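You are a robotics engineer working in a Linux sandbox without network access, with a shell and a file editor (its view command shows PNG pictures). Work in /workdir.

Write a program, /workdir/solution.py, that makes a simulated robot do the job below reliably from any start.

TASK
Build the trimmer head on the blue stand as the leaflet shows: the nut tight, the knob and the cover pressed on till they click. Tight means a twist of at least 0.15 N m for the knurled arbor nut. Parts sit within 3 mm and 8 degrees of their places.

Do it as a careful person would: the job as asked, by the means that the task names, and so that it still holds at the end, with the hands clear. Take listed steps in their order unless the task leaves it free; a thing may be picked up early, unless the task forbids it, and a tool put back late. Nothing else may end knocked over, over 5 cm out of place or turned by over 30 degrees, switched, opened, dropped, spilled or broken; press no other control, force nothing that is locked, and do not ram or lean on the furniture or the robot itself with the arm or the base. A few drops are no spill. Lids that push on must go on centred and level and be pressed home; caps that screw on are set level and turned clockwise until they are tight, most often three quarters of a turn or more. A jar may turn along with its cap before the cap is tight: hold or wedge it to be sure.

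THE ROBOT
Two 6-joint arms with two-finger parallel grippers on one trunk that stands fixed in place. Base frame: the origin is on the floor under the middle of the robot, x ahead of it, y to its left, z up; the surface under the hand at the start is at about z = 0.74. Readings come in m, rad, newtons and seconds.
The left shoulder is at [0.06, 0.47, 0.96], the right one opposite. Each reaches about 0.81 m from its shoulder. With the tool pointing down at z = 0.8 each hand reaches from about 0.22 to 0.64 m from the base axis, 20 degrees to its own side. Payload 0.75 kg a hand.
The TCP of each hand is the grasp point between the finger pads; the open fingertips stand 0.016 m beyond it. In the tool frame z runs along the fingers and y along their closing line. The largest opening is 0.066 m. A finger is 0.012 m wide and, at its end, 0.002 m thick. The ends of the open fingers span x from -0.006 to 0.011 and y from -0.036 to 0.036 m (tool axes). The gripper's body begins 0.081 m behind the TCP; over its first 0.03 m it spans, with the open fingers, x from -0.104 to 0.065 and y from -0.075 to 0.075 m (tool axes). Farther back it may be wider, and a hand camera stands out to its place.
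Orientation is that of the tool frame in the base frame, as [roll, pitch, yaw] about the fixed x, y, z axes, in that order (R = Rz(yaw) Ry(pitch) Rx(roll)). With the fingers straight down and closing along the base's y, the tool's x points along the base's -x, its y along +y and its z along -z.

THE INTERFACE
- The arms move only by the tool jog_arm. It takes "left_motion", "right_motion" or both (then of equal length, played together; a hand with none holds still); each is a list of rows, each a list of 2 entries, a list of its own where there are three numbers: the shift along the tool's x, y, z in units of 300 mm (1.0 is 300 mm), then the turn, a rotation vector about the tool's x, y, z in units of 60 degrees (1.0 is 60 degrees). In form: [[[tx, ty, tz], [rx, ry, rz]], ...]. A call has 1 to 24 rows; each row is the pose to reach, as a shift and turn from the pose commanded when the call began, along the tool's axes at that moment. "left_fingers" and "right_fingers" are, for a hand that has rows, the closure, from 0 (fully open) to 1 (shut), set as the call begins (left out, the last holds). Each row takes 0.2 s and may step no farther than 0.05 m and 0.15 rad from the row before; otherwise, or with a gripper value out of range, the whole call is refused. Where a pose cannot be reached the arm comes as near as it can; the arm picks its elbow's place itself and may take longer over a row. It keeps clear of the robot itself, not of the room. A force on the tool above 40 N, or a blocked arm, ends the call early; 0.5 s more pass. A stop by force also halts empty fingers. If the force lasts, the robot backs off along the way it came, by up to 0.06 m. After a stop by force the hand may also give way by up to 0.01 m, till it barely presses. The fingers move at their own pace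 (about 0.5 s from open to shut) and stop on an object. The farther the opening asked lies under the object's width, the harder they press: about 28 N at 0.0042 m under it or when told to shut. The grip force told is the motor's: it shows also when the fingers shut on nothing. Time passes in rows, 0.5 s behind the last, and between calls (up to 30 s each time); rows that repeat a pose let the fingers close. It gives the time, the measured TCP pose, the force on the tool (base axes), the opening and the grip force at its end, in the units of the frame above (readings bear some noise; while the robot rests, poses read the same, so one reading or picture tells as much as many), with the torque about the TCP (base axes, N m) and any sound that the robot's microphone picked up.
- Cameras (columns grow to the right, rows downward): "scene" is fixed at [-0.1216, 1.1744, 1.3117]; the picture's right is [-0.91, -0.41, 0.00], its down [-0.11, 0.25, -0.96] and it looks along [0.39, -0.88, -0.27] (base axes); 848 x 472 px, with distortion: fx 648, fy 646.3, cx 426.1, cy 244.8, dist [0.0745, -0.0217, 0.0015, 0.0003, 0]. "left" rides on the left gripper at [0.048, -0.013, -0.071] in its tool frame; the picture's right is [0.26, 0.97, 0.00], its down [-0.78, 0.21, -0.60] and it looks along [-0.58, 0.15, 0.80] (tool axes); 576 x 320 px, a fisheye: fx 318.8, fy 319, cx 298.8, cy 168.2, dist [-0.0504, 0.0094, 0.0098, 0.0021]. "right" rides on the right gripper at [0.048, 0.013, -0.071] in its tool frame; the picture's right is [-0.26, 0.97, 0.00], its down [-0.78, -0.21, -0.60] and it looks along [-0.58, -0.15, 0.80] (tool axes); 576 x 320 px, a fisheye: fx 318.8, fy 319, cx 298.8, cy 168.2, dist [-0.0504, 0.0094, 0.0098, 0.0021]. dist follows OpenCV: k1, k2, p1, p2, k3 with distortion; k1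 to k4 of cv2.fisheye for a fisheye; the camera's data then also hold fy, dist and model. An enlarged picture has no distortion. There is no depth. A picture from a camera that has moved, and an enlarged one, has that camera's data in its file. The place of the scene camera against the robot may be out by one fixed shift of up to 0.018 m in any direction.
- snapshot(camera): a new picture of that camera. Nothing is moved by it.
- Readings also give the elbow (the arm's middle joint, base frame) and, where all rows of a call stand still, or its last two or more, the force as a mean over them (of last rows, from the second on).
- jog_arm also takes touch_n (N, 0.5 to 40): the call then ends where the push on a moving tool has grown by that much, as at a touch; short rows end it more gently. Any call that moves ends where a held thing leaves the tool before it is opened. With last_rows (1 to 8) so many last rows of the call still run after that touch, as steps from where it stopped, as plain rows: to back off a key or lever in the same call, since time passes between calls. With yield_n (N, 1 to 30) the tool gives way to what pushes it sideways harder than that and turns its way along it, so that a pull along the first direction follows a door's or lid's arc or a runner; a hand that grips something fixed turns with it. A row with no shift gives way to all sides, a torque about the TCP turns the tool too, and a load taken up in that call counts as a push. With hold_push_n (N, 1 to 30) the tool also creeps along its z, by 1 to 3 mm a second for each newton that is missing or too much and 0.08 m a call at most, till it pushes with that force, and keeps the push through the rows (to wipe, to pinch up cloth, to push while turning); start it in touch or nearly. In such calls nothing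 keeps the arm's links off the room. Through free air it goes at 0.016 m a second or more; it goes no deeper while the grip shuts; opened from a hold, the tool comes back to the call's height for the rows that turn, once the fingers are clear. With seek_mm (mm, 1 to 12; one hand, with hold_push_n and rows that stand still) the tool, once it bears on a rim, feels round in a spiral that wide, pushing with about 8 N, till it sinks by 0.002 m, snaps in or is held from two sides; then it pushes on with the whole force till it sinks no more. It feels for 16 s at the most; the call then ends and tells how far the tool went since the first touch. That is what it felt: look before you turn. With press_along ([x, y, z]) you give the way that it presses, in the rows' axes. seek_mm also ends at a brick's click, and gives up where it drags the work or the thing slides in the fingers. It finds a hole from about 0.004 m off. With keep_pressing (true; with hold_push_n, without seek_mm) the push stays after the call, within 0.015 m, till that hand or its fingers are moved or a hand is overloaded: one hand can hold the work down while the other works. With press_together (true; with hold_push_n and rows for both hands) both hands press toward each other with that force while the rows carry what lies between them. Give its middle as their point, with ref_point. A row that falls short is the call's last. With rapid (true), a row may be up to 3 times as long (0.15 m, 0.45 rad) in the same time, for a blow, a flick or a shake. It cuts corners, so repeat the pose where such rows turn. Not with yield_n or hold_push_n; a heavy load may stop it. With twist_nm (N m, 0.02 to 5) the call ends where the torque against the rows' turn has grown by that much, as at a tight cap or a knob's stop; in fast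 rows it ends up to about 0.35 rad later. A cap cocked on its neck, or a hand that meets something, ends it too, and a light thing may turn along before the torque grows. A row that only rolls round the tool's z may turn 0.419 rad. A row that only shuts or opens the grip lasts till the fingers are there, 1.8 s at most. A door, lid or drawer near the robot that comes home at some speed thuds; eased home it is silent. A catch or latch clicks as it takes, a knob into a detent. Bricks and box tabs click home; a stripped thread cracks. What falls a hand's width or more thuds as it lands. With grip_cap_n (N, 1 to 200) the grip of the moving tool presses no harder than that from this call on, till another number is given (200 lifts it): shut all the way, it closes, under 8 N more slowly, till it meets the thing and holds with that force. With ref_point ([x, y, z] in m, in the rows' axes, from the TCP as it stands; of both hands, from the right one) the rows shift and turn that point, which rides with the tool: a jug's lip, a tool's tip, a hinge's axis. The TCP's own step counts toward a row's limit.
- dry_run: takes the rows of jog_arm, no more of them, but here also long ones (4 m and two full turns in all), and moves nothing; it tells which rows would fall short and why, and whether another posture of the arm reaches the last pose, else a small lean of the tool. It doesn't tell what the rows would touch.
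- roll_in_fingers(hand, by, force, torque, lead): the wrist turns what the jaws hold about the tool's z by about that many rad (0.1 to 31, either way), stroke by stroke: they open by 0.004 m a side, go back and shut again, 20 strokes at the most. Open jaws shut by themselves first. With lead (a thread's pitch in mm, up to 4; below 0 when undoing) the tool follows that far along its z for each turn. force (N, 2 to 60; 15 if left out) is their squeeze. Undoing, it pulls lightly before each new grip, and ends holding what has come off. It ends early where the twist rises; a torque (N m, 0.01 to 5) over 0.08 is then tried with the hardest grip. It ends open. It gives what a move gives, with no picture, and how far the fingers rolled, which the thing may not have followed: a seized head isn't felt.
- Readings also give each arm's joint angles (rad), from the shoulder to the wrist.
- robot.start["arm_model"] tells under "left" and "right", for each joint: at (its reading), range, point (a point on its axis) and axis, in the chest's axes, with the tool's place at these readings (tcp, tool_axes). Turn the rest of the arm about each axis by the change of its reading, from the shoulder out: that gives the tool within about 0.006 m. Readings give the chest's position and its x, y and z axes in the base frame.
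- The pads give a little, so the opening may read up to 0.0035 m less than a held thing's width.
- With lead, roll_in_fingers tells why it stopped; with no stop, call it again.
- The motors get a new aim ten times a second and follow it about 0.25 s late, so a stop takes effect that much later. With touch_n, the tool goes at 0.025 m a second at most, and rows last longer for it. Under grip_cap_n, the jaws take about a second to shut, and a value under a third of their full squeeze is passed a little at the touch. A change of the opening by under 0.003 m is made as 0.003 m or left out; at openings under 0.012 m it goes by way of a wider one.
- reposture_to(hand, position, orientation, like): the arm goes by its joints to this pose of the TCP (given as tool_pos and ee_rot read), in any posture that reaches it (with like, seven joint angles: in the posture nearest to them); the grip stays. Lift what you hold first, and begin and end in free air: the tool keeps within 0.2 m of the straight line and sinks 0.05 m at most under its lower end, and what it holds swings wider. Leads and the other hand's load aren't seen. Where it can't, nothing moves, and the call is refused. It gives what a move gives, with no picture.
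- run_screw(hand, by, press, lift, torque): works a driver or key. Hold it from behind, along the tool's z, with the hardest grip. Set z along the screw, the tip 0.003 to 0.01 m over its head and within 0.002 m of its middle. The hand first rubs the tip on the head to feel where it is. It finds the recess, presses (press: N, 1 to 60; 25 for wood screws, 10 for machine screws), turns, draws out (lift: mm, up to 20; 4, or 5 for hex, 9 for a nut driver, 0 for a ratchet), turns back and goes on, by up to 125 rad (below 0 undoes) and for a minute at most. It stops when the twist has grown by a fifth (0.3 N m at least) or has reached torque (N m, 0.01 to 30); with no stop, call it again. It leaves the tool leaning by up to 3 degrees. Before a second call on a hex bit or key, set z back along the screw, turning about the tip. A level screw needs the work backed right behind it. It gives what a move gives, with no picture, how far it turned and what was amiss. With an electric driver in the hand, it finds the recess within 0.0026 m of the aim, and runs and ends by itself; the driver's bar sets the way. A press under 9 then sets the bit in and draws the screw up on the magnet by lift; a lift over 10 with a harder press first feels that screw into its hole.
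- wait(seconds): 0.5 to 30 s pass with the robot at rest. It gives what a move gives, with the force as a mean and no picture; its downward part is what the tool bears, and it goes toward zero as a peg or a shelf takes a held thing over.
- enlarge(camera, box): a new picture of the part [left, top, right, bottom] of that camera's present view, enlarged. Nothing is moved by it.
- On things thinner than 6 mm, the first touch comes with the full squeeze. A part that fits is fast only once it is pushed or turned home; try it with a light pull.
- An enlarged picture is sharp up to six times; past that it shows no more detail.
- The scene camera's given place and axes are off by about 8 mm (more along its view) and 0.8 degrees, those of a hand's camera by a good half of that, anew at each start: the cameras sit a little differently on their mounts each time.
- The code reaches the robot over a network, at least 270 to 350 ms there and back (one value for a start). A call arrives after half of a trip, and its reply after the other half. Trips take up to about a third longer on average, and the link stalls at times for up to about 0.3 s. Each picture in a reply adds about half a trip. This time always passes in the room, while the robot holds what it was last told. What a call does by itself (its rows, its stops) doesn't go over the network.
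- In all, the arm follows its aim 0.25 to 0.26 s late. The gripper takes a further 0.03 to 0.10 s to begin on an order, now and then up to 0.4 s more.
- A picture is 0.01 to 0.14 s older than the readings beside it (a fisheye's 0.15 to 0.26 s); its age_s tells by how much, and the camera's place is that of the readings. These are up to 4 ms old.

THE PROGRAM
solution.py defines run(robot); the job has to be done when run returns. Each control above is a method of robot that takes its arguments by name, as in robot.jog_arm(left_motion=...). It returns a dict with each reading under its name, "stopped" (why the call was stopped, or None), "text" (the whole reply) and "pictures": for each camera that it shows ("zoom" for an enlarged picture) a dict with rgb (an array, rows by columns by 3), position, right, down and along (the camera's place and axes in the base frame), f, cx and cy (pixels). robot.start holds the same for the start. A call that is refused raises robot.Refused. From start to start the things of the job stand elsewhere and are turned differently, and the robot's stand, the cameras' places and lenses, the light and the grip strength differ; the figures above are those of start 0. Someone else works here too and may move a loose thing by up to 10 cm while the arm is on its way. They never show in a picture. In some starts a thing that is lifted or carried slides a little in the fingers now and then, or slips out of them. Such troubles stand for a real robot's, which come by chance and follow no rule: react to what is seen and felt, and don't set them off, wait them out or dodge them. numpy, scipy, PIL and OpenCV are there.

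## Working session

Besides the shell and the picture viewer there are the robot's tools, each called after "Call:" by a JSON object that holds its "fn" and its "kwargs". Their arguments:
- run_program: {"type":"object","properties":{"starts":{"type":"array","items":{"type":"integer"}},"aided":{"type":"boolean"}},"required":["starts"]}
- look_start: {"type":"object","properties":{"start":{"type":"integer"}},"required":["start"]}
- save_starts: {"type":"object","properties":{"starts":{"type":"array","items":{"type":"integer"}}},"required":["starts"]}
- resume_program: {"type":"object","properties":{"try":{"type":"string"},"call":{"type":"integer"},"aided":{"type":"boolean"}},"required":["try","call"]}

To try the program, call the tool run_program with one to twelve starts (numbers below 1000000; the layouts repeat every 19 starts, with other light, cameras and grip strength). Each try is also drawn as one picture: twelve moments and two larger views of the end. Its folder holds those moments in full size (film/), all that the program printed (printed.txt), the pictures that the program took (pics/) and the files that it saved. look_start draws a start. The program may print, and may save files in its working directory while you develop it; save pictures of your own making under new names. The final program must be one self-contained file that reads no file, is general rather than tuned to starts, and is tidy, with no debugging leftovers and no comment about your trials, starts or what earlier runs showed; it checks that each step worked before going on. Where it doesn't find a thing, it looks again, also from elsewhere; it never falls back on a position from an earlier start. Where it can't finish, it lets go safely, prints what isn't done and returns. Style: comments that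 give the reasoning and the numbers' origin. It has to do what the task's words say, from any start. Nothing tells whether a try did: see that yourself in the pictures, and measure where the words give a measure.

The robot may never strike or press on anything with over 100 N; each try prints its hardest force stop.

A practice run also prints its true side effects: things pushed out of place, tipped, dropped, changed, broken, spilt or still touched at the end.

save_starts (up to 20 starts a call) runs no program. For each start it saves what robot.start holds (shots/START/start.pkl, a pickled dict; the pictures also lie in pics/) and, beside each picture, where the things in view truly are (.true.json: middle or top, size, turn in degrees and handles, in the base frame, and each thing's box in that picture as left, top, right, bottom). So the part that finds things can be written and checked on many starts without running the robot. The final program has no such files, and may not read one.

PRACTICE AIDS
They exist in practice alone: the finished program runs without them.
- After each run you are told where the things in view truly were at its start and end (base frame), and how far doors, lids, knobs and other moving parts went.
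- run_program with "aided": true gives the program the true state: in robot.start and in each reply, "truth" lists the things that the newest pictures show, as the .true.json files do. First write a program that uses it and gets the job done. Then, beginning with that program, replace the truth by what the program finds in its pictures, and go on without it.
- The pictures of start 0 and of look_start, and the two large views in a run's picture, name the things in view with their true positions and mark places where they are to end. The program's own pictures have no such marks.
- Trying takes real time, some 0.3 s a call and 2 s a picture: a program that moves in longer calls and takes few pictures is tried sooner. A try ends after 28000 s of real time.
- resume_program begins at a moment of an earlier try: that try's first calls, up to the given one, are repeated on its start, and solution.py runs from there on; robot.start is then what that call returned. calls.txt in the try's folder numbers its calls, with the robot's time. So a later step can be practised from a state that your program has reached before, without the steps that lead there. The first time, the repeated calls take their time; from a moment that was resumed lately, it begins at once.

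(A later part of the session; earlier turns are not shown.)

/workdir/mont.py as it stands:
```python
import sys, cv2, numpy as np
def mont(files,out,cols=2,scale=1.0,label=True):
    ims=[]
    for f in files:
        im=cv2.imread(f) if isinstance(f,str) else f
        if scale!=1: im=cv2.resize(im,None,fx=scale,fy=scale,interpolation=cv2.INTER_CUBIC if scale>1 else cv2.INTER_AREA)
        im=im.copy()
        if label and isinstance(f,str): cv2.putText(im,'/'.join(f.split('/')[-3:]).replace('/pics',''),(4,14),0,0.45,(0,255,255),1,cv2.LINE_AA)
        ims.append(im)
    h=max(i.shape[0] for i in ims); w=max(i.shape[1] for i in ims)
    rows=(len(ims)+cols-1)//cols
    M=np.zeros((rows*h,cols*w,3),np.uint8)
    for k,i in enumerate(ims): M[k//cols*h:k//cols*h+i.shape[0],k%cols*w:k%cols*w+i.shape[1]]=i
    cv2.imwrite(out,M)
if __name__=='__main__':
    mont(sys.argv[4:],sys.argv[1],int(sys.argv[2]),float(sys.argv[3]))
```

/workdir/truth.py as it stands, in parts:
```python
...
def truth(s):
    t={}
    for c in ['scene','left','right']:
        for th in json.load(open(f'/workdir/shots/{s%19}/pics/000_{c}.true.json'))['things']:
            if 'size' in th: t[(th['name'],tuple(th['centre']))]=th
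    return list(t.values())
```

```bash
cd /workdir && cat src/70_bench.py src/40_calibrate.py; cat mock.py dev/log.py lg.sh build.sh
```

```text
# --------------------------------------------------------------- what lies on the bench

LEAFLET = [HOUSING, WASHER, NUT, EYELET, EYELET, SPRING, SPOOL, KNOB, COVER]
RIVALS = {NUT: [EYELET], EYELET: [NUT], WASHER: [SPRING]}   # whose picture a model may also fit
# The stand is looked at from these (distance, turn, lean), which move every joint.
CALIBRATION_VIEWS = [(0.26, 0, 0), (0.22, -1.1, -0.15), (0.24, -0.6, 0.2),
                     (0.22, 0, -0.4), (0.24, 0.6, 0.2), (0.22, 1.1, -0.15)]


class Thing:
    """A part, or the stand with what sits on it, and where it was last seen."""

    def __init__(self, shape):
        self.shape = shape
        self.T = self.near = None   # its pose, or while that is unknown, a point near it
        self.ends = 0.0             # the evidence so far that an eyelet's ends are as T has them
        self.fast = False           # it has clicked, or is tight
        self.failures = 0           # to seat it with the present grip
        self.missed = []            # hand poses at which it could not be gripped

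    @property
    def middle(self):
        return self.shape.middle(self.T)

    def lose(self, T):
        self.T, self.near, self.ends = None, self.shape.middle(T), 0.0

    def told_apart(self, T, before, view, screens):
        """Of the poses that look like T, the one that agrees with the pose before. An eyelet's
        ends differ only by small chamfers, so all views of it are heard on which is which."""
        shape = self.shape
        if shape is EYELET:
            T = shape.flipped(T) if T[:3, 2] @ before[:3, 2] < 0 else T
            tumbled = between(T[:3, 2], before[:3, 2]) > 40 * DEG
            self.ends = 0.8 * self.ends * (not tumbled) + end_evidence(view, shape, T, screens)
            if self.ends < 0:
                T, self.ends = shape.flipped(T), -self.ends
        return T if shape.round else shape.nearest(T, before)


class Bench:
    """Finds the things with the hand cameras, and keeps the hands clear of them."""

    def __init__(self, robot):
        self.arms = [Arm(robot, side) for side in ("left", "right")]
        self.busy = None            # the arm that is not parked
        self.head = Thing(Head([(STAND, np.eye(4))]))
        self.loose = [Thing(shape) for shape in LEAFLET]
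        self.boards, self.battens = [], []
        self.outline = np.zeros((0, 3))     # points round all that was seen of the work

    @property
    def holder(self):
        return next((arm for arm in self.arms if arm.load), None)

    def lying(self):
        return [thing for thing in [self.head] + self.loose if all(thing is not arm.load for arm in self.arms)]

    def known(self, but=None):
        return [(thing.shape, thing.T) for thing in self.lying() if thing.T is not None and thing is not but]

    def terrain(self, but=None, more=()):
        return Terrain([*self.boards, *self.battens, *self.known(but), *more], self.outline)

    def on_head(self, point):
        return self.head.T is not None and norm((point - self.head.middle)[:2]) < STAND.radius + 0.01

    def levels(self, thing, point):
        """The heights on which a thing that is seen near this point may rest."""
        if thing is self.head:
            return [TABLE]
        if self.on_head(point):
            return list(TABLE + np.arange(0, self.head.shape.height + 0.004, 0.008))
        return [TABLE, BOARD_TOP] + [BOARD_TOP + BATTEN.height] * (thing.shape is WASHER)

    def note(self, thing, T):
        thing.T = T
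        rim = np.array([thing.shape.radius * flat(k * np.pi / 6) for k in range(12)])
        self.outline = np.vstack([self.outline, thing.middle + rim])

    # --- getting about

    def nearest_arm(self, point):
        return min(self.arms, key=lambda arm: (arm.load is not None, arm.distance(point)))

    def park(self):
        if self.busy:
            self.busy.travel(self.busy.parked(), self.terrain())
        self.busy = None

    def move(self, arm, T):
        """One arm works at a time; the other waits by its shoulder."""
        if self.busy is not arm:
            self.park()
        self.busy = arm
        arm.travel(T, self.terrain())

    def hover(self, arm, T):
        """Moves to T, or as far above it as is needed to be clear of everything."""
        self.move(arm, arm.drawn_in(raised(T, arm.headroom(T[None], self.terrain())[0]), 0.585))
        if not arm.load:
            arm.grip(OPEN)

    # --- finding

    def get_bearings(self):
        """Finds the stand and calibrates both arms on it."""
        sightings, fingers, stay = [], {}, 0
        for arm in self.arms:
            fingers[arm] = self.find_fingers(arm)
            for distance, turn, lean in CALIBRATION_VIEWS * 3:
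                if self.head.T is None:
                    self.find_stand(arm)
                    stay += 1
                self.hover(arm, arm.gaze(self.head.middle, distance, turn, lean))
                view = arm.look(self.head.middle, 0.09)
                # Before its calibration an arm may be wrong by 3 cm.
                ray = unit(self.head.middle - view.eye[:3, 3])
                guesses = [shift(*ray * error) @ self.head.T for error in np.linspace(-0.03, 0.03, 13)]
                fit = search(view, STAND, guesses, 0.04, (0.02, 0.06), arm.screens())
                if fit.score < STAND.sure:
                    self.head.lose(self.head.T)
                    continue
                sightings.append((arm, arm.q, inv(view.eye) @ fit.T, stay))
                misfits = calibrate(sightings, fingers)
                self.outline = self.outline[:0]
                self.note(self.head, arm.eye() @ sightings[-1][2])
                good = [s for s, misfit in zip(sightings, misfits) if misfit < 1.6 * MM]
                if sum(s[0] is arm for s in good) >= len(CALIBRATION_VIEWS):
                    sightings = good
                    break
            else:
                raise Trouble(f"the {arm.side} camera's views of the stand do not agree")
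        calibrate(sightings, fingers)

    def find_fingers(self, arm):
        """The black fingers need a light background, so the hand tries several places."""
        for y in 0.13, 0.2, 0.05, 0.27:
            self.hover(arm, pose(hand_down(0.35 * arm.mirror, 0.2), (0.33, -y * arm.mirror, TABLE + 0.29)))
            fit = fit_fingers(arm)
            if fit.score > 0.4:
                return fit.T
        raise Trouble(f"the {arm.side} camera does not make out its fingers")

    def find_stand(self, arm):
        """Scans the middle of the table, with an arm that need not be calibrated yet."""
        targets = [np.array([x, y, TABLE]) for x in (0.45, 0.33) for y in (0, -0.2, 0.2)]
        for target in [self.head.near] * (self.head.near is not None) + targets:
            self.hover(arm, arm.gaze(target, 0.42, off=0.36))
            clues = sorted(arm.glance().clues(STAND), key=lambda clue: 0.6 * norm(clue[1] - target) - clue[0])
            for _, point in clues[:2]:
                view = arm.look(point, 0.11)
                fit = identify(view, self.head.shape, point, 0.05, TABLE + np.linspace(-0.045, 0.045, 11), arm.screens())
                if fit.score > STAND.sure and fit.count > 150:
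                    return self.note(self.head, fit.T)
        raise Trouble("the stand is nowhere to be seen")

    def glance_at(self, point, turn, distance=0.38):
        arm = self.nearest_arm(point)
        self.hover(arm, arm.gaze(np.r_[point[:2], TABLE], distance, turn, -0.15, off=0.42))
        return arm.glance()

    def survey(self):
        """Finds the boards, which lie to either side of the stand, and then the parts."""
        glances = []
        for side in 1, -1:
            target = self.head.middle + [0, 0.22 * side, 0]
            for turn in 0, -0.7, 0.7:
                glances.append(self.glance_at(target, turn))
                self.boards = [board for board in find_boards(glances) if norm(board[1][:3, 3] - self.head.middle) < 0.45]
                target = next((T[:3, 3] for _, T in self.boards if norm(T[:3, 3] - target) < 0.25), target)
        self.outline = np.vstack([self.outline] + [apply(T, shape.skin[::41]) for shape, T in self.boards])
        self.follow_clues(glances)
        for shape, T in self.known():
            if shape is WASHER and shape.middle(T)[2] > BOARD_TOP + 5 * MM and self.boards:
                board, at = min(self.boards, key=lambda board: norm(board[1][:3, 3] - T[:3, 3]))
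                along = heading(at[:, np.argmax(board.boxes[0][1][:2])])
                self.battens = [(BATTEN, shift(*T[:2, 3], BOARD_TOP) @ spin(along))]
        return True

    def find_missing(self):
        """Looks where a lost thing was last seen, then all over the work, from ever other sides."""
        for thing in self.lying():
            targets = [T[:3, 3] for _, T in self.boards]
            targets += [np.mean(self.outline, 0) + [x, y, 0] for x in (-0.08, 0.08) for y in (0, -0.35, 0.35)]
            for turn, target in product((0, -0.9, 0.9), [thing.near] * (thing.near is not None) + targets):
                if thing.T is None:
                    self.follow_clues([self.glance_at(target, turn)])
            if thing.T is None:
                raise Trouble(f"the {thing.shape.name} is nowhere to be seen")

    def follow_clues(self, glances):
        """Takes a close look at the likeliest patches of each missing thing's colour."""
        terrain = self.terrain()

        def promise(thing, strength, point):
            astray = max(terrain.outside[terrain.cells(point)] - 0.04, 0)
            nearby = 0 if thing.near is None else max(0.2 - norm((point - thing.near)[:2]), 0)
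            return strength - 3 * astray + nearby

        # Big things first: once they are known, they give no false clues to small ones.
        for thing in sorted(self.lying(), key=lambda thing: -thing.shape.radius):
            clues = [(promise(thing, *clue), clue[1]) for glance in glances if thing.T is None
                     for clue in glance.clues(thing.shape, self.known())]
            if thing.T is None and thing.near is not None and self.on_head(thing.near):
                clues.append((0.15, self.head.T[:3, 3] + 0.045 * UP))    # grey on grey gives no clue
            tried = []
            for chance, point in sorted(clues, key=lambda clue: -clue[0]):
                if thing.T is not None or chance < 0.02 or len(tried) > len(glances) // 2 + 2:
                    break
                if all(norm(point - other) > 0.015 for other in tried):
                    tried.append(point)
                    self.examine(thing, point)

    def examine(self, thing, point):
        arm, shape = self.nearest_arm(point), thing.shape
        self.hover(arm, arm.gaze(point, 0.17 + shape.extent))
        radius, levels = max(0.025, 0.85 * shape.radius), self.levels(thing, point)
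        view, screens = arm.look(point, shape.extent + radius), arm.screens() + self.known()
        fit = identify(view, shape, point, radius, levels, screens)
        others = self.known()
        if self.head.T is not None:
            others += [(member, self.head.T @ T) for member, T in self.head.shape.members]
        if fit.score < shape.sure or any(other.colour == shape.colour and
                                         norm(other.middle(T) - shape.middle(fit.T)) < 0.009 for other, T in others):
            return
        middle = shape.middle(fit.T)
        if all(identify(view, rival, middle, 0.006, levels, screens).evidence < fit.evidence
               for rival in RIVALS.get(shape, ())):
            self.note(thing, settled(view, shape, fit.T, levels[:3], screens))

    # --- looking again

    def see(self, arm, thing, radius):
        """Measures a thing's pose anew from where the arm is; someone may have moved it."""
        shape, levels, others = thing.shape, self.levels(thing, thing.middle), self.known(thing)
        if thing is self.head:
            shape = Head(shape.members, [(guest, inv(thing.T) @ T) for guest, T in others if self.on_head(T[:3, 3])])
        view, screens = arm.look(shape.middle(thing.T), shape.extent + radius), arm.screens() + others
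        fit = search(view, shape, [thing.T], radius, (0.004, 0.05), screens)
        fit = best_turned(view, shape, fit, screens, 12)
        if fit.score < shape.sure + 0.15:
            anew = identify(view, shape, shape.middle(thing.T), radius + 0.015, levels, screens)
            fit = anew if anew.score > fit.score + 0.05 else fit
        if fit.score < shape.sure - 0.08:
            thing.lose(thing.T)
            raise Trouble(f"the {shape.name} is not where it was")
        T = thing.told_apart(fit.T, thing.T, view, screens)
        self.note(thing, settled(view, shape, T, levels[:3], screens))

    def see_member(self, arm, shape):
        """Measures where a part that has some play sits on the stand."""
        head = self.head.shape
        T = self.head.T @ head.place(shape)
        rest = [(member, at) for member, at in head.members if member is not shape]
        screens = arm.screens() + [(member, self.head.T @ at) for member, at in rest]
        view = arm.look(shape.middle(T), shape.extent + 0.004)
        fit = search(view, shape, [T], 3 * MM, (MM, 0.02), screens)
        if fit.score > shape.sure:
            self.head.shape = Head(rest + [(shape, inv(self.head.T) @ fit.T)])

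    def see_held(self, arm):
        """Measures how the part lies in the fingers; it may have slid, or swung between the pads."""
        shape, T = arm.load.shape, arm.tips() @ arm.hold
        view, screens = arm.look(shape.middle(T), shape.extent + 0.008), arm.screens()[:1]
        pivot = arm.tips() @ shift(z=-4 * MM)
        guesses = [pivot @ pose(rot([0, angle, 0]), (0, 0, z)) @ inv(pivot) @ T
                   for angle in np.linspace(-0.6, 0.6, 13) for z in (0, 4 * MM)]
        fit = search(view, shape, [T], 4 * MM, (2 * MM, 0.05), screens)
        if fit.score < shape.sure + 0.2:
            fit = max(fit, search(view, shape, guesses, 8 * MM, (3 * MM, 0.08), screens), key=lambda f: f.evidence)
        if fit.score > shape.sure - 0.15:
            arm.hold = inv(arm.tips()) @ arm.load.told_apart(fit.T, T, view, screens)

    def inspect(self, thing, radius=0.015):
        arm = self.nearest_arm(thing.middle)
        on_head = self.on_head(thing.middle)
        if on_head and self.busy and not self.busy.load and self.busy.distance(thing.middle) < 0.66:
            arm = self.busy
        self.hover(arm, arm.gaze(self.head.middle, 0.22, lean=-0.1) if on_head else
                   arm.gaze(thing.middle, 0.17 + thing.shape.extent))
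        if on_head and thing is not self.head:
            before = self.head.T
            self.see(arm, self.head, 0.015)
            thing.T = self.head.T @ inv(before) @ thing.T
        self.see(arm, thing, radius)

    def see_before(self, arm, thing, T, back):
        """Looks at a thing from as near to the hand's working pose T as has it in sight, so that
        the arm's errors are the same in seeing and in working."""
        poses = np.array([T @ shift(z=-back - more) for more in (0, 0.03, 0.06, 0.1)] + [arm.gaze(thing.middle, 0.2)])
        poses = np.array([arm.drawn_in(at, 0.585) for at in lifted(poses, arm.headroom(poses, self.terrain()))])
        camera = inv(arm.tips()) @ arm.eye()
        free = free_pixels(arm.lens, camera, [(Fingers(OPEN), np.eye(4))])
        points = apply(thing.T, thing.shape.lumps[0][::5])
        seen = sampled(free, np.array([fisheye(arm.lens, at @ camera, points) for at in poses])).mean(1)
        away = np.linalg.norm((poses - T)[:, :3, 3], axis=1) + [0, 0, 0, 0, 0.2]
        self.hover(arm, poses[np.argmax(np.minimum(seen, 0.7) - away + arm.postures(poses)[2])])
        self.see(arm, thing, 0.008)


# ----------------------------------------------------------------------- calibration

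def fit_fingers(arm):
    """The open fingertips' pose in the frame of the hand's camera."""
    view = arm.look(apply(arm.tips(), [0, 0, -0.028]), 0.039)
    view.eye = MOUNTS[arm.side]
    guesses = [shift(z=z * MM) @ TIP for z in range(-12, 13, 3)]
    fit = search(view, Fingers(arm.width), guesses, 0.016, (0.005, 0.01))
    fit.T = inv(view.eye) @ fit.T
    return fit


def calibrate(sightings, fingers):
    """Finds each arm's joint offsets and camera mount from sightings of the level stand.

    A sighting is (arm, joint readings, the stand's pose in the camera's frame, stay); those
    of one stay show the stand at one place. Gives each sighting's misfit in metres."""
    arms = list(fingers)
    stays = sorted({stay for *_, stay in sightings})
    guess = [np.r_[arm.offsets, gap(MOUNTS[arm.side], arm.mount)] for arm in arms]
    for stay in stays:
        T = [arm.eye(q) @ C for arm, q, C, s in sightings if s == stay][-1]
        guess.append([T[0, 3], T[1, 3], heading(T[:, 0])])

    def misfits(x):
        for arm, d in zip(arms, x[:12 * len(arms)].reshape(-1, 12)):
            arm.offsets, arm.mount = d[:6].copy(), nudged(MOUNTS[arm.side], d[6:])
            arm.fingertips = arm.mount @ fingers[arm]
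        places = dict(zip(stays, x[12 * len(arms):].reshape(-1, 3)))
        misses = []
        for arm, q, C, stay in sightings:
            seen, (px, py, turn) = arm.eye(q) @ C, places[stay]
            turn = heading(seen[:, 0]) + wrap(turn - heading(seen[:, 0]), np.pi)
            misses.append(gap(shift(px, py, TABLE) @ spin(turn), seen))
        return np.array(misses)

    def residuals(x):
        # Spreads: of a fit to one picture, of the joints' errors, of the mounts, of the fingers.
        parts = [(misfits(x) / [4e-4, 4e-4, 4e-4, 0.0025, 0.0025, 0.02]).ravel()]
        for arm, d in zip(arms, x[:12 * len(arms)].reshape(-1, 12)):
            parts += [d / np.repeat([0.04, 0.04, 0.008, 0.008], 3),
                      gap(TIP, arm.fingertips) / np.repeat([6e-4, 0.006], 3)]
        return np.concatenate(parts)

    x = least_squares(residuals, np.concatenate(guess), loss="soft_l1", f_scale=1.5, x_scale=0.01).x
    return np.linalg.norm(misfits(x)[:, :3], axis=1)

import dv,sys,pickle,time,traceback
G=dv.load_src(); globals().update({k:v for k,v in G.items() if not k.startswith('__')})
from truth import truth
np.set_printoptions(precision=3,suppress=True,linewidth=200)
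class Mock:
    class Refused(Exception): pass
    def __init__(s,n):
        s.start=pickle.load(open(f'shots/{n%19}/start.pkl','rb')); s.A={k:Arm(s,k) for k in('left','right')}; s.t=0; s.calls=0; s.w={'left':OPEN,'right':OPEN}; s.closew=.02
    def reply(s,stop=None):
        r=dict(text='',stopped=stop); s.calls+=1
        for k,a in s.A.items():
            T=a.tool(a.q)[0]; r.update({k+'_tool_pos':T[:3,3],k+'_ee_rot':Rotation.from_matrix(T[:3,:3]).as_euler('xyz'),k+'_joint angles':np.insert(a.q,2,0),k+'_contact_force':[0,0,0],k+'_moment':[0,0,0],k+'_gripper_width':s.w[k]})
        return r
    def to(s,a,T):
        q,st=a.solve(T[None]); q=q[0]
        if st[0]>.6055 or (q<a.limits[:,0]).any() or (q>a.limits[:,1]).any(): print('UNREACH',q,st)
        a.aim=q; m,h=a.dead_band(q); a.q=np.clip(a.q,q-m-h,q-m+h)
    def reposture_to(s,hand,position,orientation,like):
        s.to(s.A[hand],pose(Rotation.from_euler('xyz',orientation).as_matrix(),position)); return s.reply()
    def jog_arm(s,**k):
        side='left' if 'left_motion' in k else 'right'; a=s.A[side]; B=P=a.tool(a.aim)[0]; f=3 if k.get('rapid') else 1
        assert 1<=len(k[side+'_motion'])<=24
        for t,r in k[side+'_motion']:
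            T=B@pose(rot(np.array(r)*np.pi/3),np.array(t)*.3); d=gap(P,T); P=T
            if norm(d[:3])>.05*f or norm(d[3:])>.15*f: print('ROW',d)
            q0=a.aim; s.to(a,T); s.t+=.2
            if np.abs(a.aim-q0)[:5].max()>.35: print('JUMP',q0,a.aim)
        s.t+=.9
        if side+'_fingers' in k: c=k[side+'_fingers']; s.w[side]=OPEN*(1-c) if c<1 else s.closew
        if 'twist_nm' in k and len(k[side+'_motion'])<8: a.aim=a.q.copy(); return s.reply('torque grew')
        return s.reply()
class J(Job):
    def get_bearings(s):
        free=[s.head]+s.loose
        for t in truth(s.n):
            n=t['name'].split()[-1]; c=np.array(t['centre'])
            if n=='board': s.boards.append((slab('board',222,182,9),shift(c[0],c[1],TABLE)@spin(t['yaw']*DEG)))
            for th in free:
                if th.shape.name==n and th.T is None:
                    R=rot(UP*t['yaw']*DEG)@((ON_Y if n=='eyelet' and np.ptp(t['foot_top_z'])>.015 else ON_X)[s.n>18] if t['tilt']>60 else np.eye(3))
                    if t['tilt']>60: R=pickle.load(open('lying.pkl','rb'))[s.n%19]
                    z=t['foot_top_z'][0]; z=TABLE if z<.7415 and not 3<t['tilt']<60 else .757 if n=='washer' else BOARD_TOP
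                    s.note(th,th.shape.centred(R,np.r_[c[:2],z+th.shape.drop(R)])); break
        s.outline=np.vstack([s.outline]+[apply(T,sh.skin[::41]) for sh,T in s.boards])
    def survey(s): pass
    def see(s,*a): pass
    def see_held(s,*a): pass
    def see_member(s,*a): pass
    def d(s,arm,T): q,st,_=arm.postures(T[None]); return f'{arm.side[0]}{between(-T[:3,2],UP)/DEG:.0f}°{st[0]*100:.0f}'
    def insert(s,arm,place): print('>'+s.d(arm,place@inv(arm.hold))[1:],end=''); Job.insert(s,arm,place)
    def set_down(s,arm,place):
        print('_'+s.d(arm,place@inv(arm.hold))[1:],end=''); p=arm.load; Job.set_down(s,arm,place); p.T=place
    def tighten(s,nut,loose): s.arms[0].robot.closew=.019; Job.tighten(s,nut,loose); nut.fast=True
    def shove(s,arm,T,o,h,way): print(f' [shove {s.d(arm,T)} {way[:2]}]',end=''); Job.shove(s,arm,T,o,h,way)
_pick=Plan.pick
def pick(p,*x):
    arm,grasp,T=r=_pick(p,*x); print(f' {p.shape.name[:3]}:{J.d(0,arm,T)}'+('n' if grasp.opening-grasp.width<.01 else '')+({.018:'F',.02:'E'}.get(round(grasp.width,4),'')),end=''); arm.robot.closew=grasp.width-.001; return r
Plan.pick=pick
def press(a): a.clicks+=1
Arm.press=press
def tinit(s,m): Exception.__init__(s,m); print(f' !{m[:40]}!',end='')
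Trouble.__init__=tinit
if __name__=='__main__':
  for n in map(int,sys.argv[1:]):
    r=Mock(n); j=J(r); j.n=n; t=time.time(); print(n,end=':')
    try: j.build(); j.park()
    except Trouble as e: pass
    print(f'  T={r.t:.0f} calls={r.calls} cpu={time.time()-t:.0f}',flush=True)

# ---- dev logging
import time as _t, traceback as _tb, pickle as _pk
np.set_printoptions(precision=1,suppress=True,linewidth=200)
CAP=2300
class _S: n=0; t=0; truth={}; view=None; k=0; f=None; fits=[]; job=None; pic=0; line=''; text=''
def _log(*a): print(f'[{_S.n} {_S.t:.0f}]',*a,file=_S.f,flush=True)
def _say(s): _S.line+=' '+s; _log('##',s)
def _mm(d): return np.r_[d[:3]*1e3,d[3:]/DEG]
class _Spy:
    def __init__(s,robot): s.r=robot; s.upd(robot.start)
    def upd(s,r):
        _S.t=r.get('time_s',_S.t); seen={}
        for t in r.get('truth') or []: seen.setdefault(t['name'].split()[-1],[]).append(t)
        _S.truth.update(seen)
    def __getattr__(s,n):
        f=getattr(s.r,n)
        if n in('start','Refused'): return f
        def g(*a,**k):
            if _S.t>CAP: raise RuntimeError('time cap')
            r=f(*a,**k); _S.n+=1; s.upd(r)
            x=[l for l in r['text'].split('\n') if l.startswith('heard')]
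            if r['stopped'] or x: _log('  STOP/HEARD',r['stopped'],x)
            return r
        return g
def _err(shape,T):
    ts=_S.truth.get(shape.name)
    if not ts or T is None: return ''
    m=STAND.middle(T) if shape.name=='stand' else shape.middle(T)
    t=min(ts,key=lambda t:norm(m-t['centre'])); return f"err {(m-t['centre'])*1e3} tilt {between(T[:3,2],UP)/DEG:.0f}/{t['tilt']} yaw {heading(T[:,0])/DEG:.0f}/{t['yaw']:.0f}"
def _overlay(tag,shape,T,sc):
    v=_S.view; im=v.rgb[:,:,::-1].copy(); P,D=seen_edges(v,shape,T,sc)
    if len(P):
        uv,n=outline(v,T,P,D); o,c=v.crossings(uv,n,3); ok=(c*np.exp(-.5*(o/1.3)**2)).max(1)>.4
        for p,k in zip(uv,ok): cv2.circle(im,tuple(np.round(p*8).astype(int)),12,(0,255,0) if k else (0,0,255),-1,cv2.LINE_AA,3)
    for c,w in(((0,0,0),4),((0,255,255),2)): cv2.putText(im,f'{_S.n} {tag}',(4,26),0,.9,c,w,cv2.LINE_AA)
    cv2.imwrite(f'o_{_S.n:04d}.jpg',im,[1,85])
    _pk.dump(dict(eye=v.eye,f=v.f,c=v.centre,T=T,name=shape.name,pic=_S.pic,sc=[(getattr(s,'half',s.name),t) for s,t in sc]),open(f'o_{_S.n:04d}.pkl','wb'))
def _wrap(cls,name,pre=None,post=None):
    f=getattr(cls,name)
    def g(*a,**k):
        st=pre(*a,**k) if pre else None; r=None
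        try: r=f(*a,**k); return r
        finally:
            if post: post(st,r,*a,**k)
    setattr(cls,name,g)
_search=search
def search(view,shape,guesses,radius,spreads,screens=(),tries=4):
    f=_search(view,shape,guesses,radius,spreads,screens,tries); _S.fits.append((shape,f,screens)); return f
def _flush():
    if _S.view is not None and _S.fits:
        sh,f,sc=max([x for x in _S.fits if x[0] is _S.fits[0][0]],key=lambda x:x[1].score)
        _overlay(f'{sh.name} {f.score:.2f}',sh,f.T,sc)
    s=' '.join(f'{x[0].name[:3]}{x[1].score:.2f}/{x[1].count}' for x in _S.fits); _S.fits=[]; return s
def _looked(st,r,*a,**k): _S.view=r; _S.pic+=1
def _prelook(*a,**k):
    s=_flush()
    if s: _log('  fits',s)
_wrap(Arm,'look',_prelook,_looked)
def _gl(st,r,*a): _S.pic+=1; _log('  glance pic',_S.pic)
_wrap(Arm,'glance',_prelook,_gl)
_cal=calibrate
def calibrate(s,f):
    m=_cal(s,f); _log('  calib',_flush(),m*1e3); return m
_wrap(Bench,'see',lambda s,a,t,r:t.T,lambda T,r,s,a,t,rad:_log('  see',a.side[0],_flush(),'d',_mm(gap(T,t.T)) if t.T is not None else 'LOST',_err(t.shape,t.T),'ends %.0f'%t.ends if t.ends else ''))
_wrap(Bench,'examine',None,lambda T,r,s,t,p:_log('  examine',p*1e3,_flush(),'NO' if t.T is None else _err(t.shape,t.T) or 'yes'))
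_wrap(Bench,'see_member',lambda s,a,sh:s.head.shape.place(sh),lambda T,r,s,a,sh:_log('  member',_flush(),'d',_mm(gap(T,s.head.shape.place(sh)))))
_wrap(Bench,'see_held',lambda s,a:a.hold,lambda T,r,s,a:_log('  held',_flush(),'d',_mm(gap(T,a.hold)),'w %.1f'%(a.width*1e3),_err(a.load.shape,a.tips()@a.hold) if a.load else ''))
def _d(arm,T): q,st,_=arm.postures(T[None]); return f'{arm.side[0]}{between(-T[:3,2],UP)/DEG:.0f}'
_wrap(Plan,'pick',None,lambda st,r,p,*x:r and _say(f'{p.shape.name[:3]}:{_d(r[0],r[2])}'+{.018:'F',.02:'E'}.get(round(r[1].width,4),'')))
_wrap(Job,'insert',lambda s,a,p:_say('>'+_d(a,p@inv(a.hold))[1:]))
_wrap(Job,'set_down',lambda s,a,p:_say('_'+_d(a,p@inv(a.hold))[1:]))
_wrap(Job,'tighten',lambda s,n,l:_say(f'T{l*1e3:.1f}'))
_wrap(Job,'shove',lambda s,a,T,o,h,way:_say(f'shove{_d(a,T)}{(way[:2]*1e3).astype(int)}'),lambda st,r,s,*a:s.head.T is not None and s.home is not None and _log('  dragged',(s.head.T[:3,3]-s.home)*1e3))
def _mounted(st,r,s):
    if r:
        sh,T=s.head.shape.members[-1]; _log('MOUNTED',sh.name,T[:3,3]*1e3,'tilt %.1f yaw %.1f'%(between(T[:3,2],UP)/DEG,heading(T[:,0])/DEG)); _S.line+='+'
_wrap(Job,'mount',None,_mounted)
_wrap(Bench,'survey',None,lambda st,r,s:_log('  boards',[(np.array(b.boxes[0][1][:2])*2,T[:2,3]*1e3,round(heading(T[:,0])/DEG)) for b,T in s.boards],[(t['centre'],t['yaw']) for t in _S.truth.get('board',[])]))
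def _sunk(st,r,a,T,p,depth,sway,turns): _S.text+=' |%s F%.0f'%((apply(a.tips(),p)-apply(T,p))*1e3,a.force[2])+'*'*(turns>1)
_wrap(Arm,'sink',None,_sunk)
def _low(st,r,a,*x,**k): _log('  lower',_S.text); _S.text=''
_wrap(Arm,'lower',None,_low)
_wrap(Arm,'travel',None,lambda st,r,a,T,t:_log('  travel',a.side[0],T[:3,3]*1e3,'miss',_mm(gap(T,a.tips()))[:3],'drift',(a.drift*1e3).round()))
_wrap(Arm,'grip',None,lambda st,r,a,o,**k:o==0 and _log('  grip %.1f'%(a.width*1e3),a.ff,a.force))
_wrap(Arm,'roll',None,lambda st,r,a,an,ax,*x,**k:_log('  roll %.1f q %.2f'%(an,a.q[5]*a.mirror),r,(a.tips()[:3,3]-ax)*1e3,'M',(a.moment*100).round(),'w %.1f'%(a.width*1e3)))
def _stk(st,r,a,p,an,**tw):
    if _S.truth: a.robot.snapshot(camera=a.side); _S.pic+=1; _log('  stroke',r and r[1],_S.truth['nut'][0]['yaw'],_S.truth['nut'][0]['centre'][2])
_wrap(Arm,'stroke',None,_stk)
_wrap(Arm,'read',None,lambda st,r,a,rep:setattr(a,'ff',rep[a.side+'_finger_force']))
_wrap(Arm,'anchor',lambda a,q:(a.tips(),_S.t),lambda st,r,a,q:_log('  anchor',_mm(gap(st[0],a.tips())),'%.1f s'%(_S.t-st[1])))
_wrap(Job,'doubt',lambda s,sh:_say('DOUBT'))
_V=[0]
def _von(*a,**k): _V[0]=1
def _voff(*a,**k): _V[0]=0
_wrap(Arm,'press',_von,_voff); _wrap(Arm,'drag',_von,_voff)
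_wrap(Arm,'play',None,lambda st,r,a,*x,**k:_V[0] and _log('    tips',a.tips()[:3,3]*1e3,'F',a.force,'w %.1f'%(a.width*1e3)))
def _tinit(s,m): Exception.__init__(s,m); _say(f'!{_S.n} {m.split(":")[-1][4:30]}!')
Trouble.__init__=_tinit
_run=run
def run(robot):
    _S.f=open('log.txt','w'); c=_t.process_time()
    try: _run(_Spy(robot))
    except Exception: print(''.join(_tb.format_exc().splitlines(True)[-7 if _S.t<CAP else -1:])); _log(_tb.format_exc())
    _log('LINE',_S.line); import re; print(re.sub(r' \w\w\w:[lr]\d+ >\d+( T9.0)?\+','+',_S.line),f'T={_S.t:.0f} n={_S.n} cpu={_t.process_time()-c:.0f}')
#!/bin/bash
# lg.sh run start from to [exclude regex]
awk -F'[][ ]' -v a=$3 -v b=$4 '$2>=a && $2<=b' runs/$1_start$2/log.txt | grep -v -E "${5:-travel}" | sed 's/  */ /g; s/\[ /[/g; s/ \]/]/g' | cut -c1-${W:-170}
#!/bin/bash
# build.sh [dev main] : concatenates the sources into solution.py
cd /workdir; cat src/*.py "$@" > solution.py; python3 -c "import ast;ast.parse(open('solution.py').read())"
```

```bash
cd /workdir && W=250 ./lg.sh 032 14 40 400 "travel|tips" | tail -45; cat dv.py; cat truth.py; python3 -c "
from truth import truth
for t in truth(14): print(t['name'],t['centre'],t['yaw'],t['tilt'])"
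```

```text
[60 151] examine [300. -214. 755.3] kno0.83/163 err [-0.5 0.1 -0.4] tilt 0/0 yaw -0/168
[63 161] examine [634. 302. 746.5] was0.86/175 spr0.13/195 spr0.15/200 spr0.18/139 spr0.17/136 err [-0.1 4.4 -0.5] tilt 0/0 yaw 0/-122
[66 176] examine [426. -84. 759.] spr0.66/207 spr0.65/211 err [-0.4 2.6 -0.1] tilt 0/0 yaw -122/-154
[68 181] examine [516. -254. 755.] eye0.26/172 eye0.28/169 NO
[71 196] examine [550. 196. 755.] eye0.34/192 eye0.28/136 NO
[74 210] examine [496. -290. 755.] eye0.25/156 eye0.34/176 NO
[77 224] examine [594. 188. 755.] eye0.77/188 nut0.24/131 nut0.40/72 err [-0.6 4.3 -1.2] tilt 0/0 yaw 119/119
[80 236] examine [516. -254. 755.] eye0.27/173 eye0.29/164 NO
[83 251] examine [550. 196. 755.] eye0.32/194 eye0.31/166 NO
[86 265] examine [496. -290. 755.] eye0.26/167 eye0.31/171 NO
[89 278] examine [606. 270. 755.] eye0.81/185 nut0.28/76 nut0.33/76 err [-0.4 3.6 -1.5] tilt 0/0 yaw 38/-142
[91 282] examine [552. 196. 753.] nut0.83/151 eye0.21/179 eye0.29/135 err [-0.5 4.9 0.] tilt 0/0 yaw -0/-21
[91 282] boards [(array([191.7, 179.3]), array([429.2, -160.3]), 59), (array([219.2, 177.1]), array([645.4, 219.]), 59)] [([0.648, 0.214, 0.748], -122.0), ([0.425, -0.175, 0.744], -121.0)]
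[93 290] see l sta0.82/607 sta0.83/605 d [0.4 -0.3 0.4 -0. 0. -0.1] err [-0.1 3.1 -0.1] tilt 0/0 yaw 44/45 
[93 290] ## shover40[-79 60]
[98 306] see r sta0.73/454 sta0.74/461 d [0.3 -0.2 0.1 -0. 0. 0.1] err [0.2 3. -0.1] tilt 0/0 yaw 44/45 
[111 338] lower |[0.6 1. 17.9] F2 |[1.1 0.1 14.3] F1 |[0.9 0.8 14.2] F2 |[0.1 -0.6 9.8] F2 |[1.3 0.8 10.9] F2 |[1.1 0.4 9.7] F2 |[0.4 -0.4 6.] F2 |[0.6 0.5 5.6] F2 |[-0.5 0.6 2.3] F2 |[0.7 1.3 2.8] F2 |[0. -0.1 -1.] F2
[112 340] grip 41.4 31.0 [0.8 1.4 -2.4]
[129 375] see l sta0.77/610 sta0.78/613 d [-1. 0.1 -0.2 0. -0.1 -10.] err [-0.2 4.2 -0.3] tilt 0/0 yaw 34/33 
[129 375] dragged [-82.3 59.2 -0.2]
[131 378] see l sta0.77/609 sta0.77/604 d [-0.1 0.1 -0.1 0. 0. -0.9] err [-0.3 4.2 -0.4] tilt 0/0 yaw 33/33 
[133 383] see l hou0.84/461 hou0.84/461 d [-0.3 0.5 -0.8 0. 0.1 0.1] err [-1.3 3.9 -1.8] tilt 11/10 yaw 3/-177 
[133 383] ## !133 e is no way to take the ho!
[135 392] see l sta0.77/611 sta0.77/607 d [0.7 -0.6 -0. -0. -0. -0.1] err [0.3 3.6 -0.4] tilt 0/0 yaw 33/33 
[137 397] see l hou0.84/460 hou0.84/460 d [0.1 -0.3 0.5 -0.1 -0.1 -0.] err [-1.2 3.6 -1.2] tilt 11/10 yaw 3/-177 
[137 397] ## !137 e is no way to take the ho!
[139 405] see l sta0.77/603 sta0.77/606 d [-0.5 0.6 0. 0. 0. -0.] err [-0.1 4.2 -0.4] tilt 0/0 yaw 33/33 
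[141 410] see l hou0.84/461 hou0.84/461 d [0.5 0. 0.4 0.1 -0.1 0.] err [-0.6 3.6 -0.8] tilt 11/10 yaw 3/-177 
[141 410] ## !141 e is no way to take the ho!
[143 418] see l sta0.77/611 sta0.77/610 d [0.2 0.1 0.1 0. -0. 0.1] err [0.1 4.4 -0.3] tilt 0/0 yaw 33/33 
[145 423] see l hou0.84/464 hou0.84/464 d [-0.1 -0. -0.7 -0. 0. 0.] err [-0.8 3.6 -1.5] tilt 11/10 yaw 3/-177 
[145 423] ## !145 e is no way to take the ho!
[147 431] see l sta0.77/605 sta0.78/610 d [0.2 -0.7 0.6 -0. 0. -0.1] err [0.3 3.7 0.3] tilt 0/0 yaw 33/33 
[149 436] see l hou0.85/462 hou0.85/462 d [-0.2 0. -0.2 -0. 0.1 -0.1] err [-1. 3.6 -1.8] tilt 11/10 yaw 2/-177 
[149 436] ## !149 e is no way to take the ho!
[151 444] see l sta0.77/605 sta0.77/611 d [-0.4 0.4 -0.7 0. 0. 0.1] err [-0.1 4.1 -0.4] tilt 0/0 yaw 33/33 
[153 449] see l hou0.85/461 hou0.85/461 d [-0. -0.3 -0.2 -0. -0.1 -0.] err [-1. 3.4 -1.9] tilt 11/10 yaw 2/-177 
[153 449] ## !153 e is no way to take the ho!
[155 456] see l sta0.77/602 sta0.77/605 d [0.2 -0.1 0.2 0. 0. -0.2] err [0.1 4. -0.2] tilt 0/0 yaw 33/33 
[157 462] see l hou0.84/464 hou0.84/464 d [-0.2 0.1 0. 0. 0.1 -0.] err [-1.2 3.5 -1.9] tilt 11/10 yaw 2/-177 
[157 462] ## !157 e is no way to take the ho!
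[159 470] see l sta0.77/607 sta0.77/610 d [0.2 0.2 -0.1 -0. -0. -0.] err [0.3 4.3 -0.2] tilt 0/0 yaw 33/33 
[161 475] see l hou0.85/463 hou0.85/463 d [-0.3 0.2 0. 0. 0. -0.] err [-1.5 3.7 -1.9] tilt 11/10 yaw 2/-177 
[161 475] ## !161 e is no way to take the ho!
[162 484] LINE shover40[-79 60] !133 e is no way to take the ho! !137 e is no way to take the ho! !141 e is no way to take the ho! !145 e is no way to take the ho! !149 e is no way to take the ho! !153 e is no way to take the ho! !157 e is no way to 
"""dev helpers"""
import glob,json,pickle,cv2,numpy as np,sys,time
np.set_printoptions(precision=4,suppress=True,linewidth=170)
from mont import mont
from truth import truth
def load_src(upto='99'):
    g={}
    src=''.join(open(f).read() for f in sorted(glob.glob('/workdir/src/*.py')) if f.split('/')[-1][:2]<=upto)
    open('/tmp/src_all.py','w').write(src)
    exec(compile(src,'/tmp/src_all.py','exec'),g); return g
globals().update({k:v for k,v in load_src().items() if not k.startswith('__')})
def pic(path):
    d=json.load(open(path.replace('.png','.json'))); d['rgb']=cv2.imread(path)[:,:,::-1].copy(); return d
def eye_of(d):
    return pose(Rotation.from_matrix(np.array([d['right'],d['down'],d['along']]).T).as_matrix(),d['position'])
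def view(run,n):
    d=pic(glob.glob(f'/workdir/runs/{run}*/pics/{n:03d}_zoom.png')[0]); return View(d,eye_of(d))
def draw(v,items,scale=1,text='',gain=1):
    im=cv2.resize(np.clip(v.rgb[:,:,::-1].astype(float)*gain,0,255).astype(np.uint8),None,fx=scale,fy=scale,interpolation=cv2.INTER_CUBIC)
    for it in items:
        sh,T=it[:2]; sc=it[2] if len(it)>2 else ()
        P,D=seen_edges(v,sh,T,sc)
        if not len(P): continue
        uv,n=outline(v,T,P,D); o,c=v.crossings(uv,n,3); ok=(c*np.exp(-.5*(o/1.3)**2)).max(1)>.4
        for p,k in zip(uv,ok): cv2.circle(im,tuple(np.round(((p+.5)*scale-.5)*8).astype(int)),10,(0,255,0) if k else (0,0,255),-1,cv2.LINE_AA,3)
    cv2.putText(im,text,(4,16),0,.5,(0,255,255),1,cv2.LINE_AA)
    return im
def shape_fit(make,par,obs,free=None,rounds=(6,4,3,3),screens=None):
    """obs: list of [view,T]; fits dimensions and poses together"""
    from scipy.optimize import least_squares
    par=dict(par); free=free or list(par)
    for reach in rounds:
        sh=make(**par); data=[]
        for i,ob in enumerate(obs):
            v,T=ob[:2]; sc=ob[2] if len(ob)>2 else ()
            T=ob[1]=refine(v,sh,T,firmness(.02,.2,.2 if sh.fold else 1e-3,T[:3,2]),sc,(reach,3)).T
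            eye=apply(inv(T),v.eye[:3,3])/MM; P,D=sh.edges(eye); Pv,_=seen_edges(v,sh,T,sc)
            idx=np.array([np.abs(P*MM-p).sum(1).argmin() for p in Pv])
            uv,n=outline(v,T,P[idx]*MM,D[idx]); o,c=v.crossings(uv,n,reach)
            like=c*np.exp(-.5*(o/(reach/2))**2); k=like.argmax(1); r=np.arange(len(k))
            dP=[]
            for f in free:
                p2=dict(par); p2[f]+=1e-4; P2=make(**p2).edges(eye)[0]
                dP.append((P2-P)[idx]/1e-4 if len(P2)==len(P) else 0*P[idx])
            data.append((v,T,P[idx],np.array(dP),uv+n*o[r,k][:,None],n,np.sqrt(like[r,k])))
        m=len(free)
        def res(x):
            out=[x[:m]*2]
            for i,(v,T,P,dP,tg,n,w) in enumerate(data):
                d=x[m+6*i:m+6*i+6]; Q=P+np.tensordot(x[:m],dP,1)
                out+=[((v.project(apply(nudged(T,d*1e-3),Q*MM))-tg)*n).sum(1)*w,d*1e-3,[0 if sh.fold else d[3:]@T[:3,2]*100]]
            return np.concatenate(out)
        s=least_squares(res,np.zeros(m+6*len(obs)),loss='soft_l1',f_scale=.7)
        for f,d in zip(free,s.x): par[f]+=d
        for i,ob in enumerate(obs): ob[1]=nudged(ob[1],s.x[m+6*i:m+6*i+6]*1e-3)
    sd=np.sqrt(np.diag(np.linalg.pinv(s.jac.T@s.jac)))[:m]
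    print(', '.join(f'{f}={par[f]:.2f}(±{e:.2f})' for f,e in zip(free,sd)))
    return par
import inspect
def defaults(f): return {k:v.default for k,v in inspect.signature(f).parameters.items()}
def dataset(name,runs='007'):
    out=[]
    for f in sorted(glob.glob(f'/workdir/runs/{runs}_*/data.pkl')):
        data,model=pickle.load(open(f,'rb'))
        for d in data:
            if d['name']==name:
                p=dict(d['pic']); p['rgb']=cv2.imdecode(p['rgb'],1); d['v']=View(p,eye_of(p)); d['run']=f.split('/')[-2]; d['model']=model; out.append(d)
    return out
def tpose(t,h):
    return pose(rot(UP*t['yaw']*DEG),np.array(t['centre'])-[0,0,h*MM/2])
class _R: pass
def arms_of(start):
    r=_R(); r.start=pickle.load(open(f'/workdir/shots/{int(start)%19}/start.pkl','rb')); return {s:Arm(r,s) for s in('left','right')}
def caldata(name):
    cal=pickle.load(open('/workdir/cal007.pkl','rb')); D=dataset(name); A={}
    for d in D:
        a=A.setdefault(d['run'],None) or arms_of(d['run'].split('start')[1]); A[d['run']]=a; a=a[d['arm']]
        a.offsets,a.mount,a.fingertips=cal[d['run'],d['arm']]; d['v'].eye=a.eye(d['q']); d['sc']=[(Fingers(d['w']),a.tips(d['q']))]
    return D
def shape_fit2(make,par,obs,free,rounds=(6,4,3,3),level=True):
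    """obs: dicts v,P(pose),sc,group; views of a group share their pose to 0.5 mm"""
    par=dict(par); m=len(free); G=sorted({o['group'] for o in obs})
    for reach in rounds:
        sh=make(**par); sh2=[make(**dict(par,**{f:par[f]+1e-4})) for f in free]; N=m+6*len(obs); H=np.zeros((N,N)); b=np.zeros(N)
        H[:m,:m]+=np.eye(m)*.5
        for i,o in enumerate(obs):
            v=o['v']; f=refine(v,sh,o['P'],firmness(.001,.01,.1 if sh.fold else 1e-3,o['P'][:3,2]),o['sc'],(reach,)); T=o['P']=f.T; o['score']=f.score
            eye=apply(inv(T),v.eye[:3,3])/MM; P,D=sh.edges(eye); Pv,_=seen_edges(v,sh,T,o['sc'])
            idx=np.array([np.abs(P*MM-p).sum(1).argmin() for p in Pv]); uv,n=outline(v,T,P[idx]*MM,D[idx]); of,c=v.crossings(uv,n,reach)
            like=c*np.exp(-.5*(of/(reach/2.2))**2); k=like.argmax(1); r=np.arange(len(k)); w=like[r,k]/4; e=of[r,k]; J=[]
            for s2 in sh2:
                P2=s2.edges(eye)[0]; J.append(((v.project(apply(T,P2[idx]*MM))-uv)*n).sum(1)/1e-4 if len(P2)==len(P) else 0*e)
            for d in np.eye(6)*1e-6: J.append(((v.project(apply(nudged(T,d),P[idx]*MM))-uv)*n).sum(1)/1e-6)
            J=np.array(J).T; I=np.r_[np.arange(m),m+6*i+np.arange(6)]; H[np.ix_(I,I)]+=J.T@(w[:,None]*J); b[I]+=J.T@(w*e)
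            I=I[m:]; H[np.ix_(I,I)]+=firmness(.02,.2,.2 if sh.fold else 1e-3,T[:3,2])
            if o.get('level'): H[I[3:5],I[3:5]]+=1/.004**2; b[I[3:5]]+=np.cross(T[:3,2],UP)[:2]/.004**2
        for g in G:
            ids=[i for i,o in enumerate(obs) if o['group']==g]; C=(np.eye(len(ids))-1/len(ids))/.0005**2
            for k in range(3):
                I=m+6*np.array(ids)+k; H[np.ix_(I,I)]+=C; b[I]-=C@[obs[i]['P'][k,3] for i in ids]
        x=np.linalg.solve(H,b)
        for f,d in zip(free,x): par[f]+=d
        for i,o in enumerate(obs): o['P']=nudged(o['P'],x[m+6*i:m+6*i+6])
    print(', '.join(f'{f}={par[f]:.2f}(±{e:.2f})' for f,e in zip(free,np.sqrt(np.diag(np.linalg.inv(H))))))
    print('scores',' '.join('%.2f'%o['score'] for o in obs),'z',[round(float(np.mean([o['P'][2,3] for o in obs if o['group']==g])),4) for g in G])
    return par
def survey_data(run):
    data,cal=pickle.load(open(run+'/data.pkl','rb')); A=arms_of(run.split('start')[1])
    for s,a in A.items(): a.offsets,a.mount,a.fingertips=cal[s]
    for d in data:
        a=A[d['side']]; p=dict(d['pic']); p['rgb']=cv2.imdecode(p['rgb'],1); d['v']=View(p,a.eye(d['q'])); d['sc']=[(Fingers(d['w']),a.tips(d['q']))]; d['arm']=a
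    return data
SH={s.name:s for s in (STAND,HOUSING,WASHER,NUT,EYELET,SPRING,SPOOL,KNOB,COVER)}
def oview(run,n):
    """view, pose, screens of overlay n of a run folder like 030_start9"""
    o=pickle.load(open(f'/workdir/runs/{run}/o_{n:04d}.pkl','rb'))
    d=pic(sorted(glob.glob(f'/workdir/runs/{run}/pics/*.png'),key=lambda f:int(f.split('/')[-1].split('_')[0]))[2+o['pic']]); assert abs(d['f']-o['f'])<1,(d['f'],o['f'])
    sc=[(SH[s] if isinstance(s,str) else Fingers(2*s*MM),t) for s,t in o['sc']]
    return View(d,o['eye']),o['T'],sc
import json
def truth(s):
    t={}
    for c in ['scene','left','right']:
        for th in json.load(open(f'/workdir/shots/{s%19}/pics/000_{c}.true.json'))['things']:
            if 'size' in th: t[(th['name'],tuple(th['centre']))]=th
    return list(t.values())
arbor stand [0.536, 0.024, 0.766] 45.0 0
head housing [0.735, 0.17, 0.769] -177.0 10
line eyelet [0.606, 0.266, 0.759] -142.0 0
line eyelet [0.595, 0.183, 0.759] 119.0 0
clamp washer [0.63, 0.295, 0.758] -122.0 0
bump spring [0.427, -0.088, 0.763] -154.0 0
wound line spool [0.509, -0.121, 0.774] -35.0 0
knurled arbor nut [0.551, 0.192, 0.757] -21.0 0
bump knob [0.297, -0.215, 0.76] 168.0 0
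head cover [0.416, -0.263, 0.761] 139.0 0
spool board [0.425, -0.175, 0.744] -121.0 0
housing board [0.648, 0.214, 0.748] -122.0 0
```

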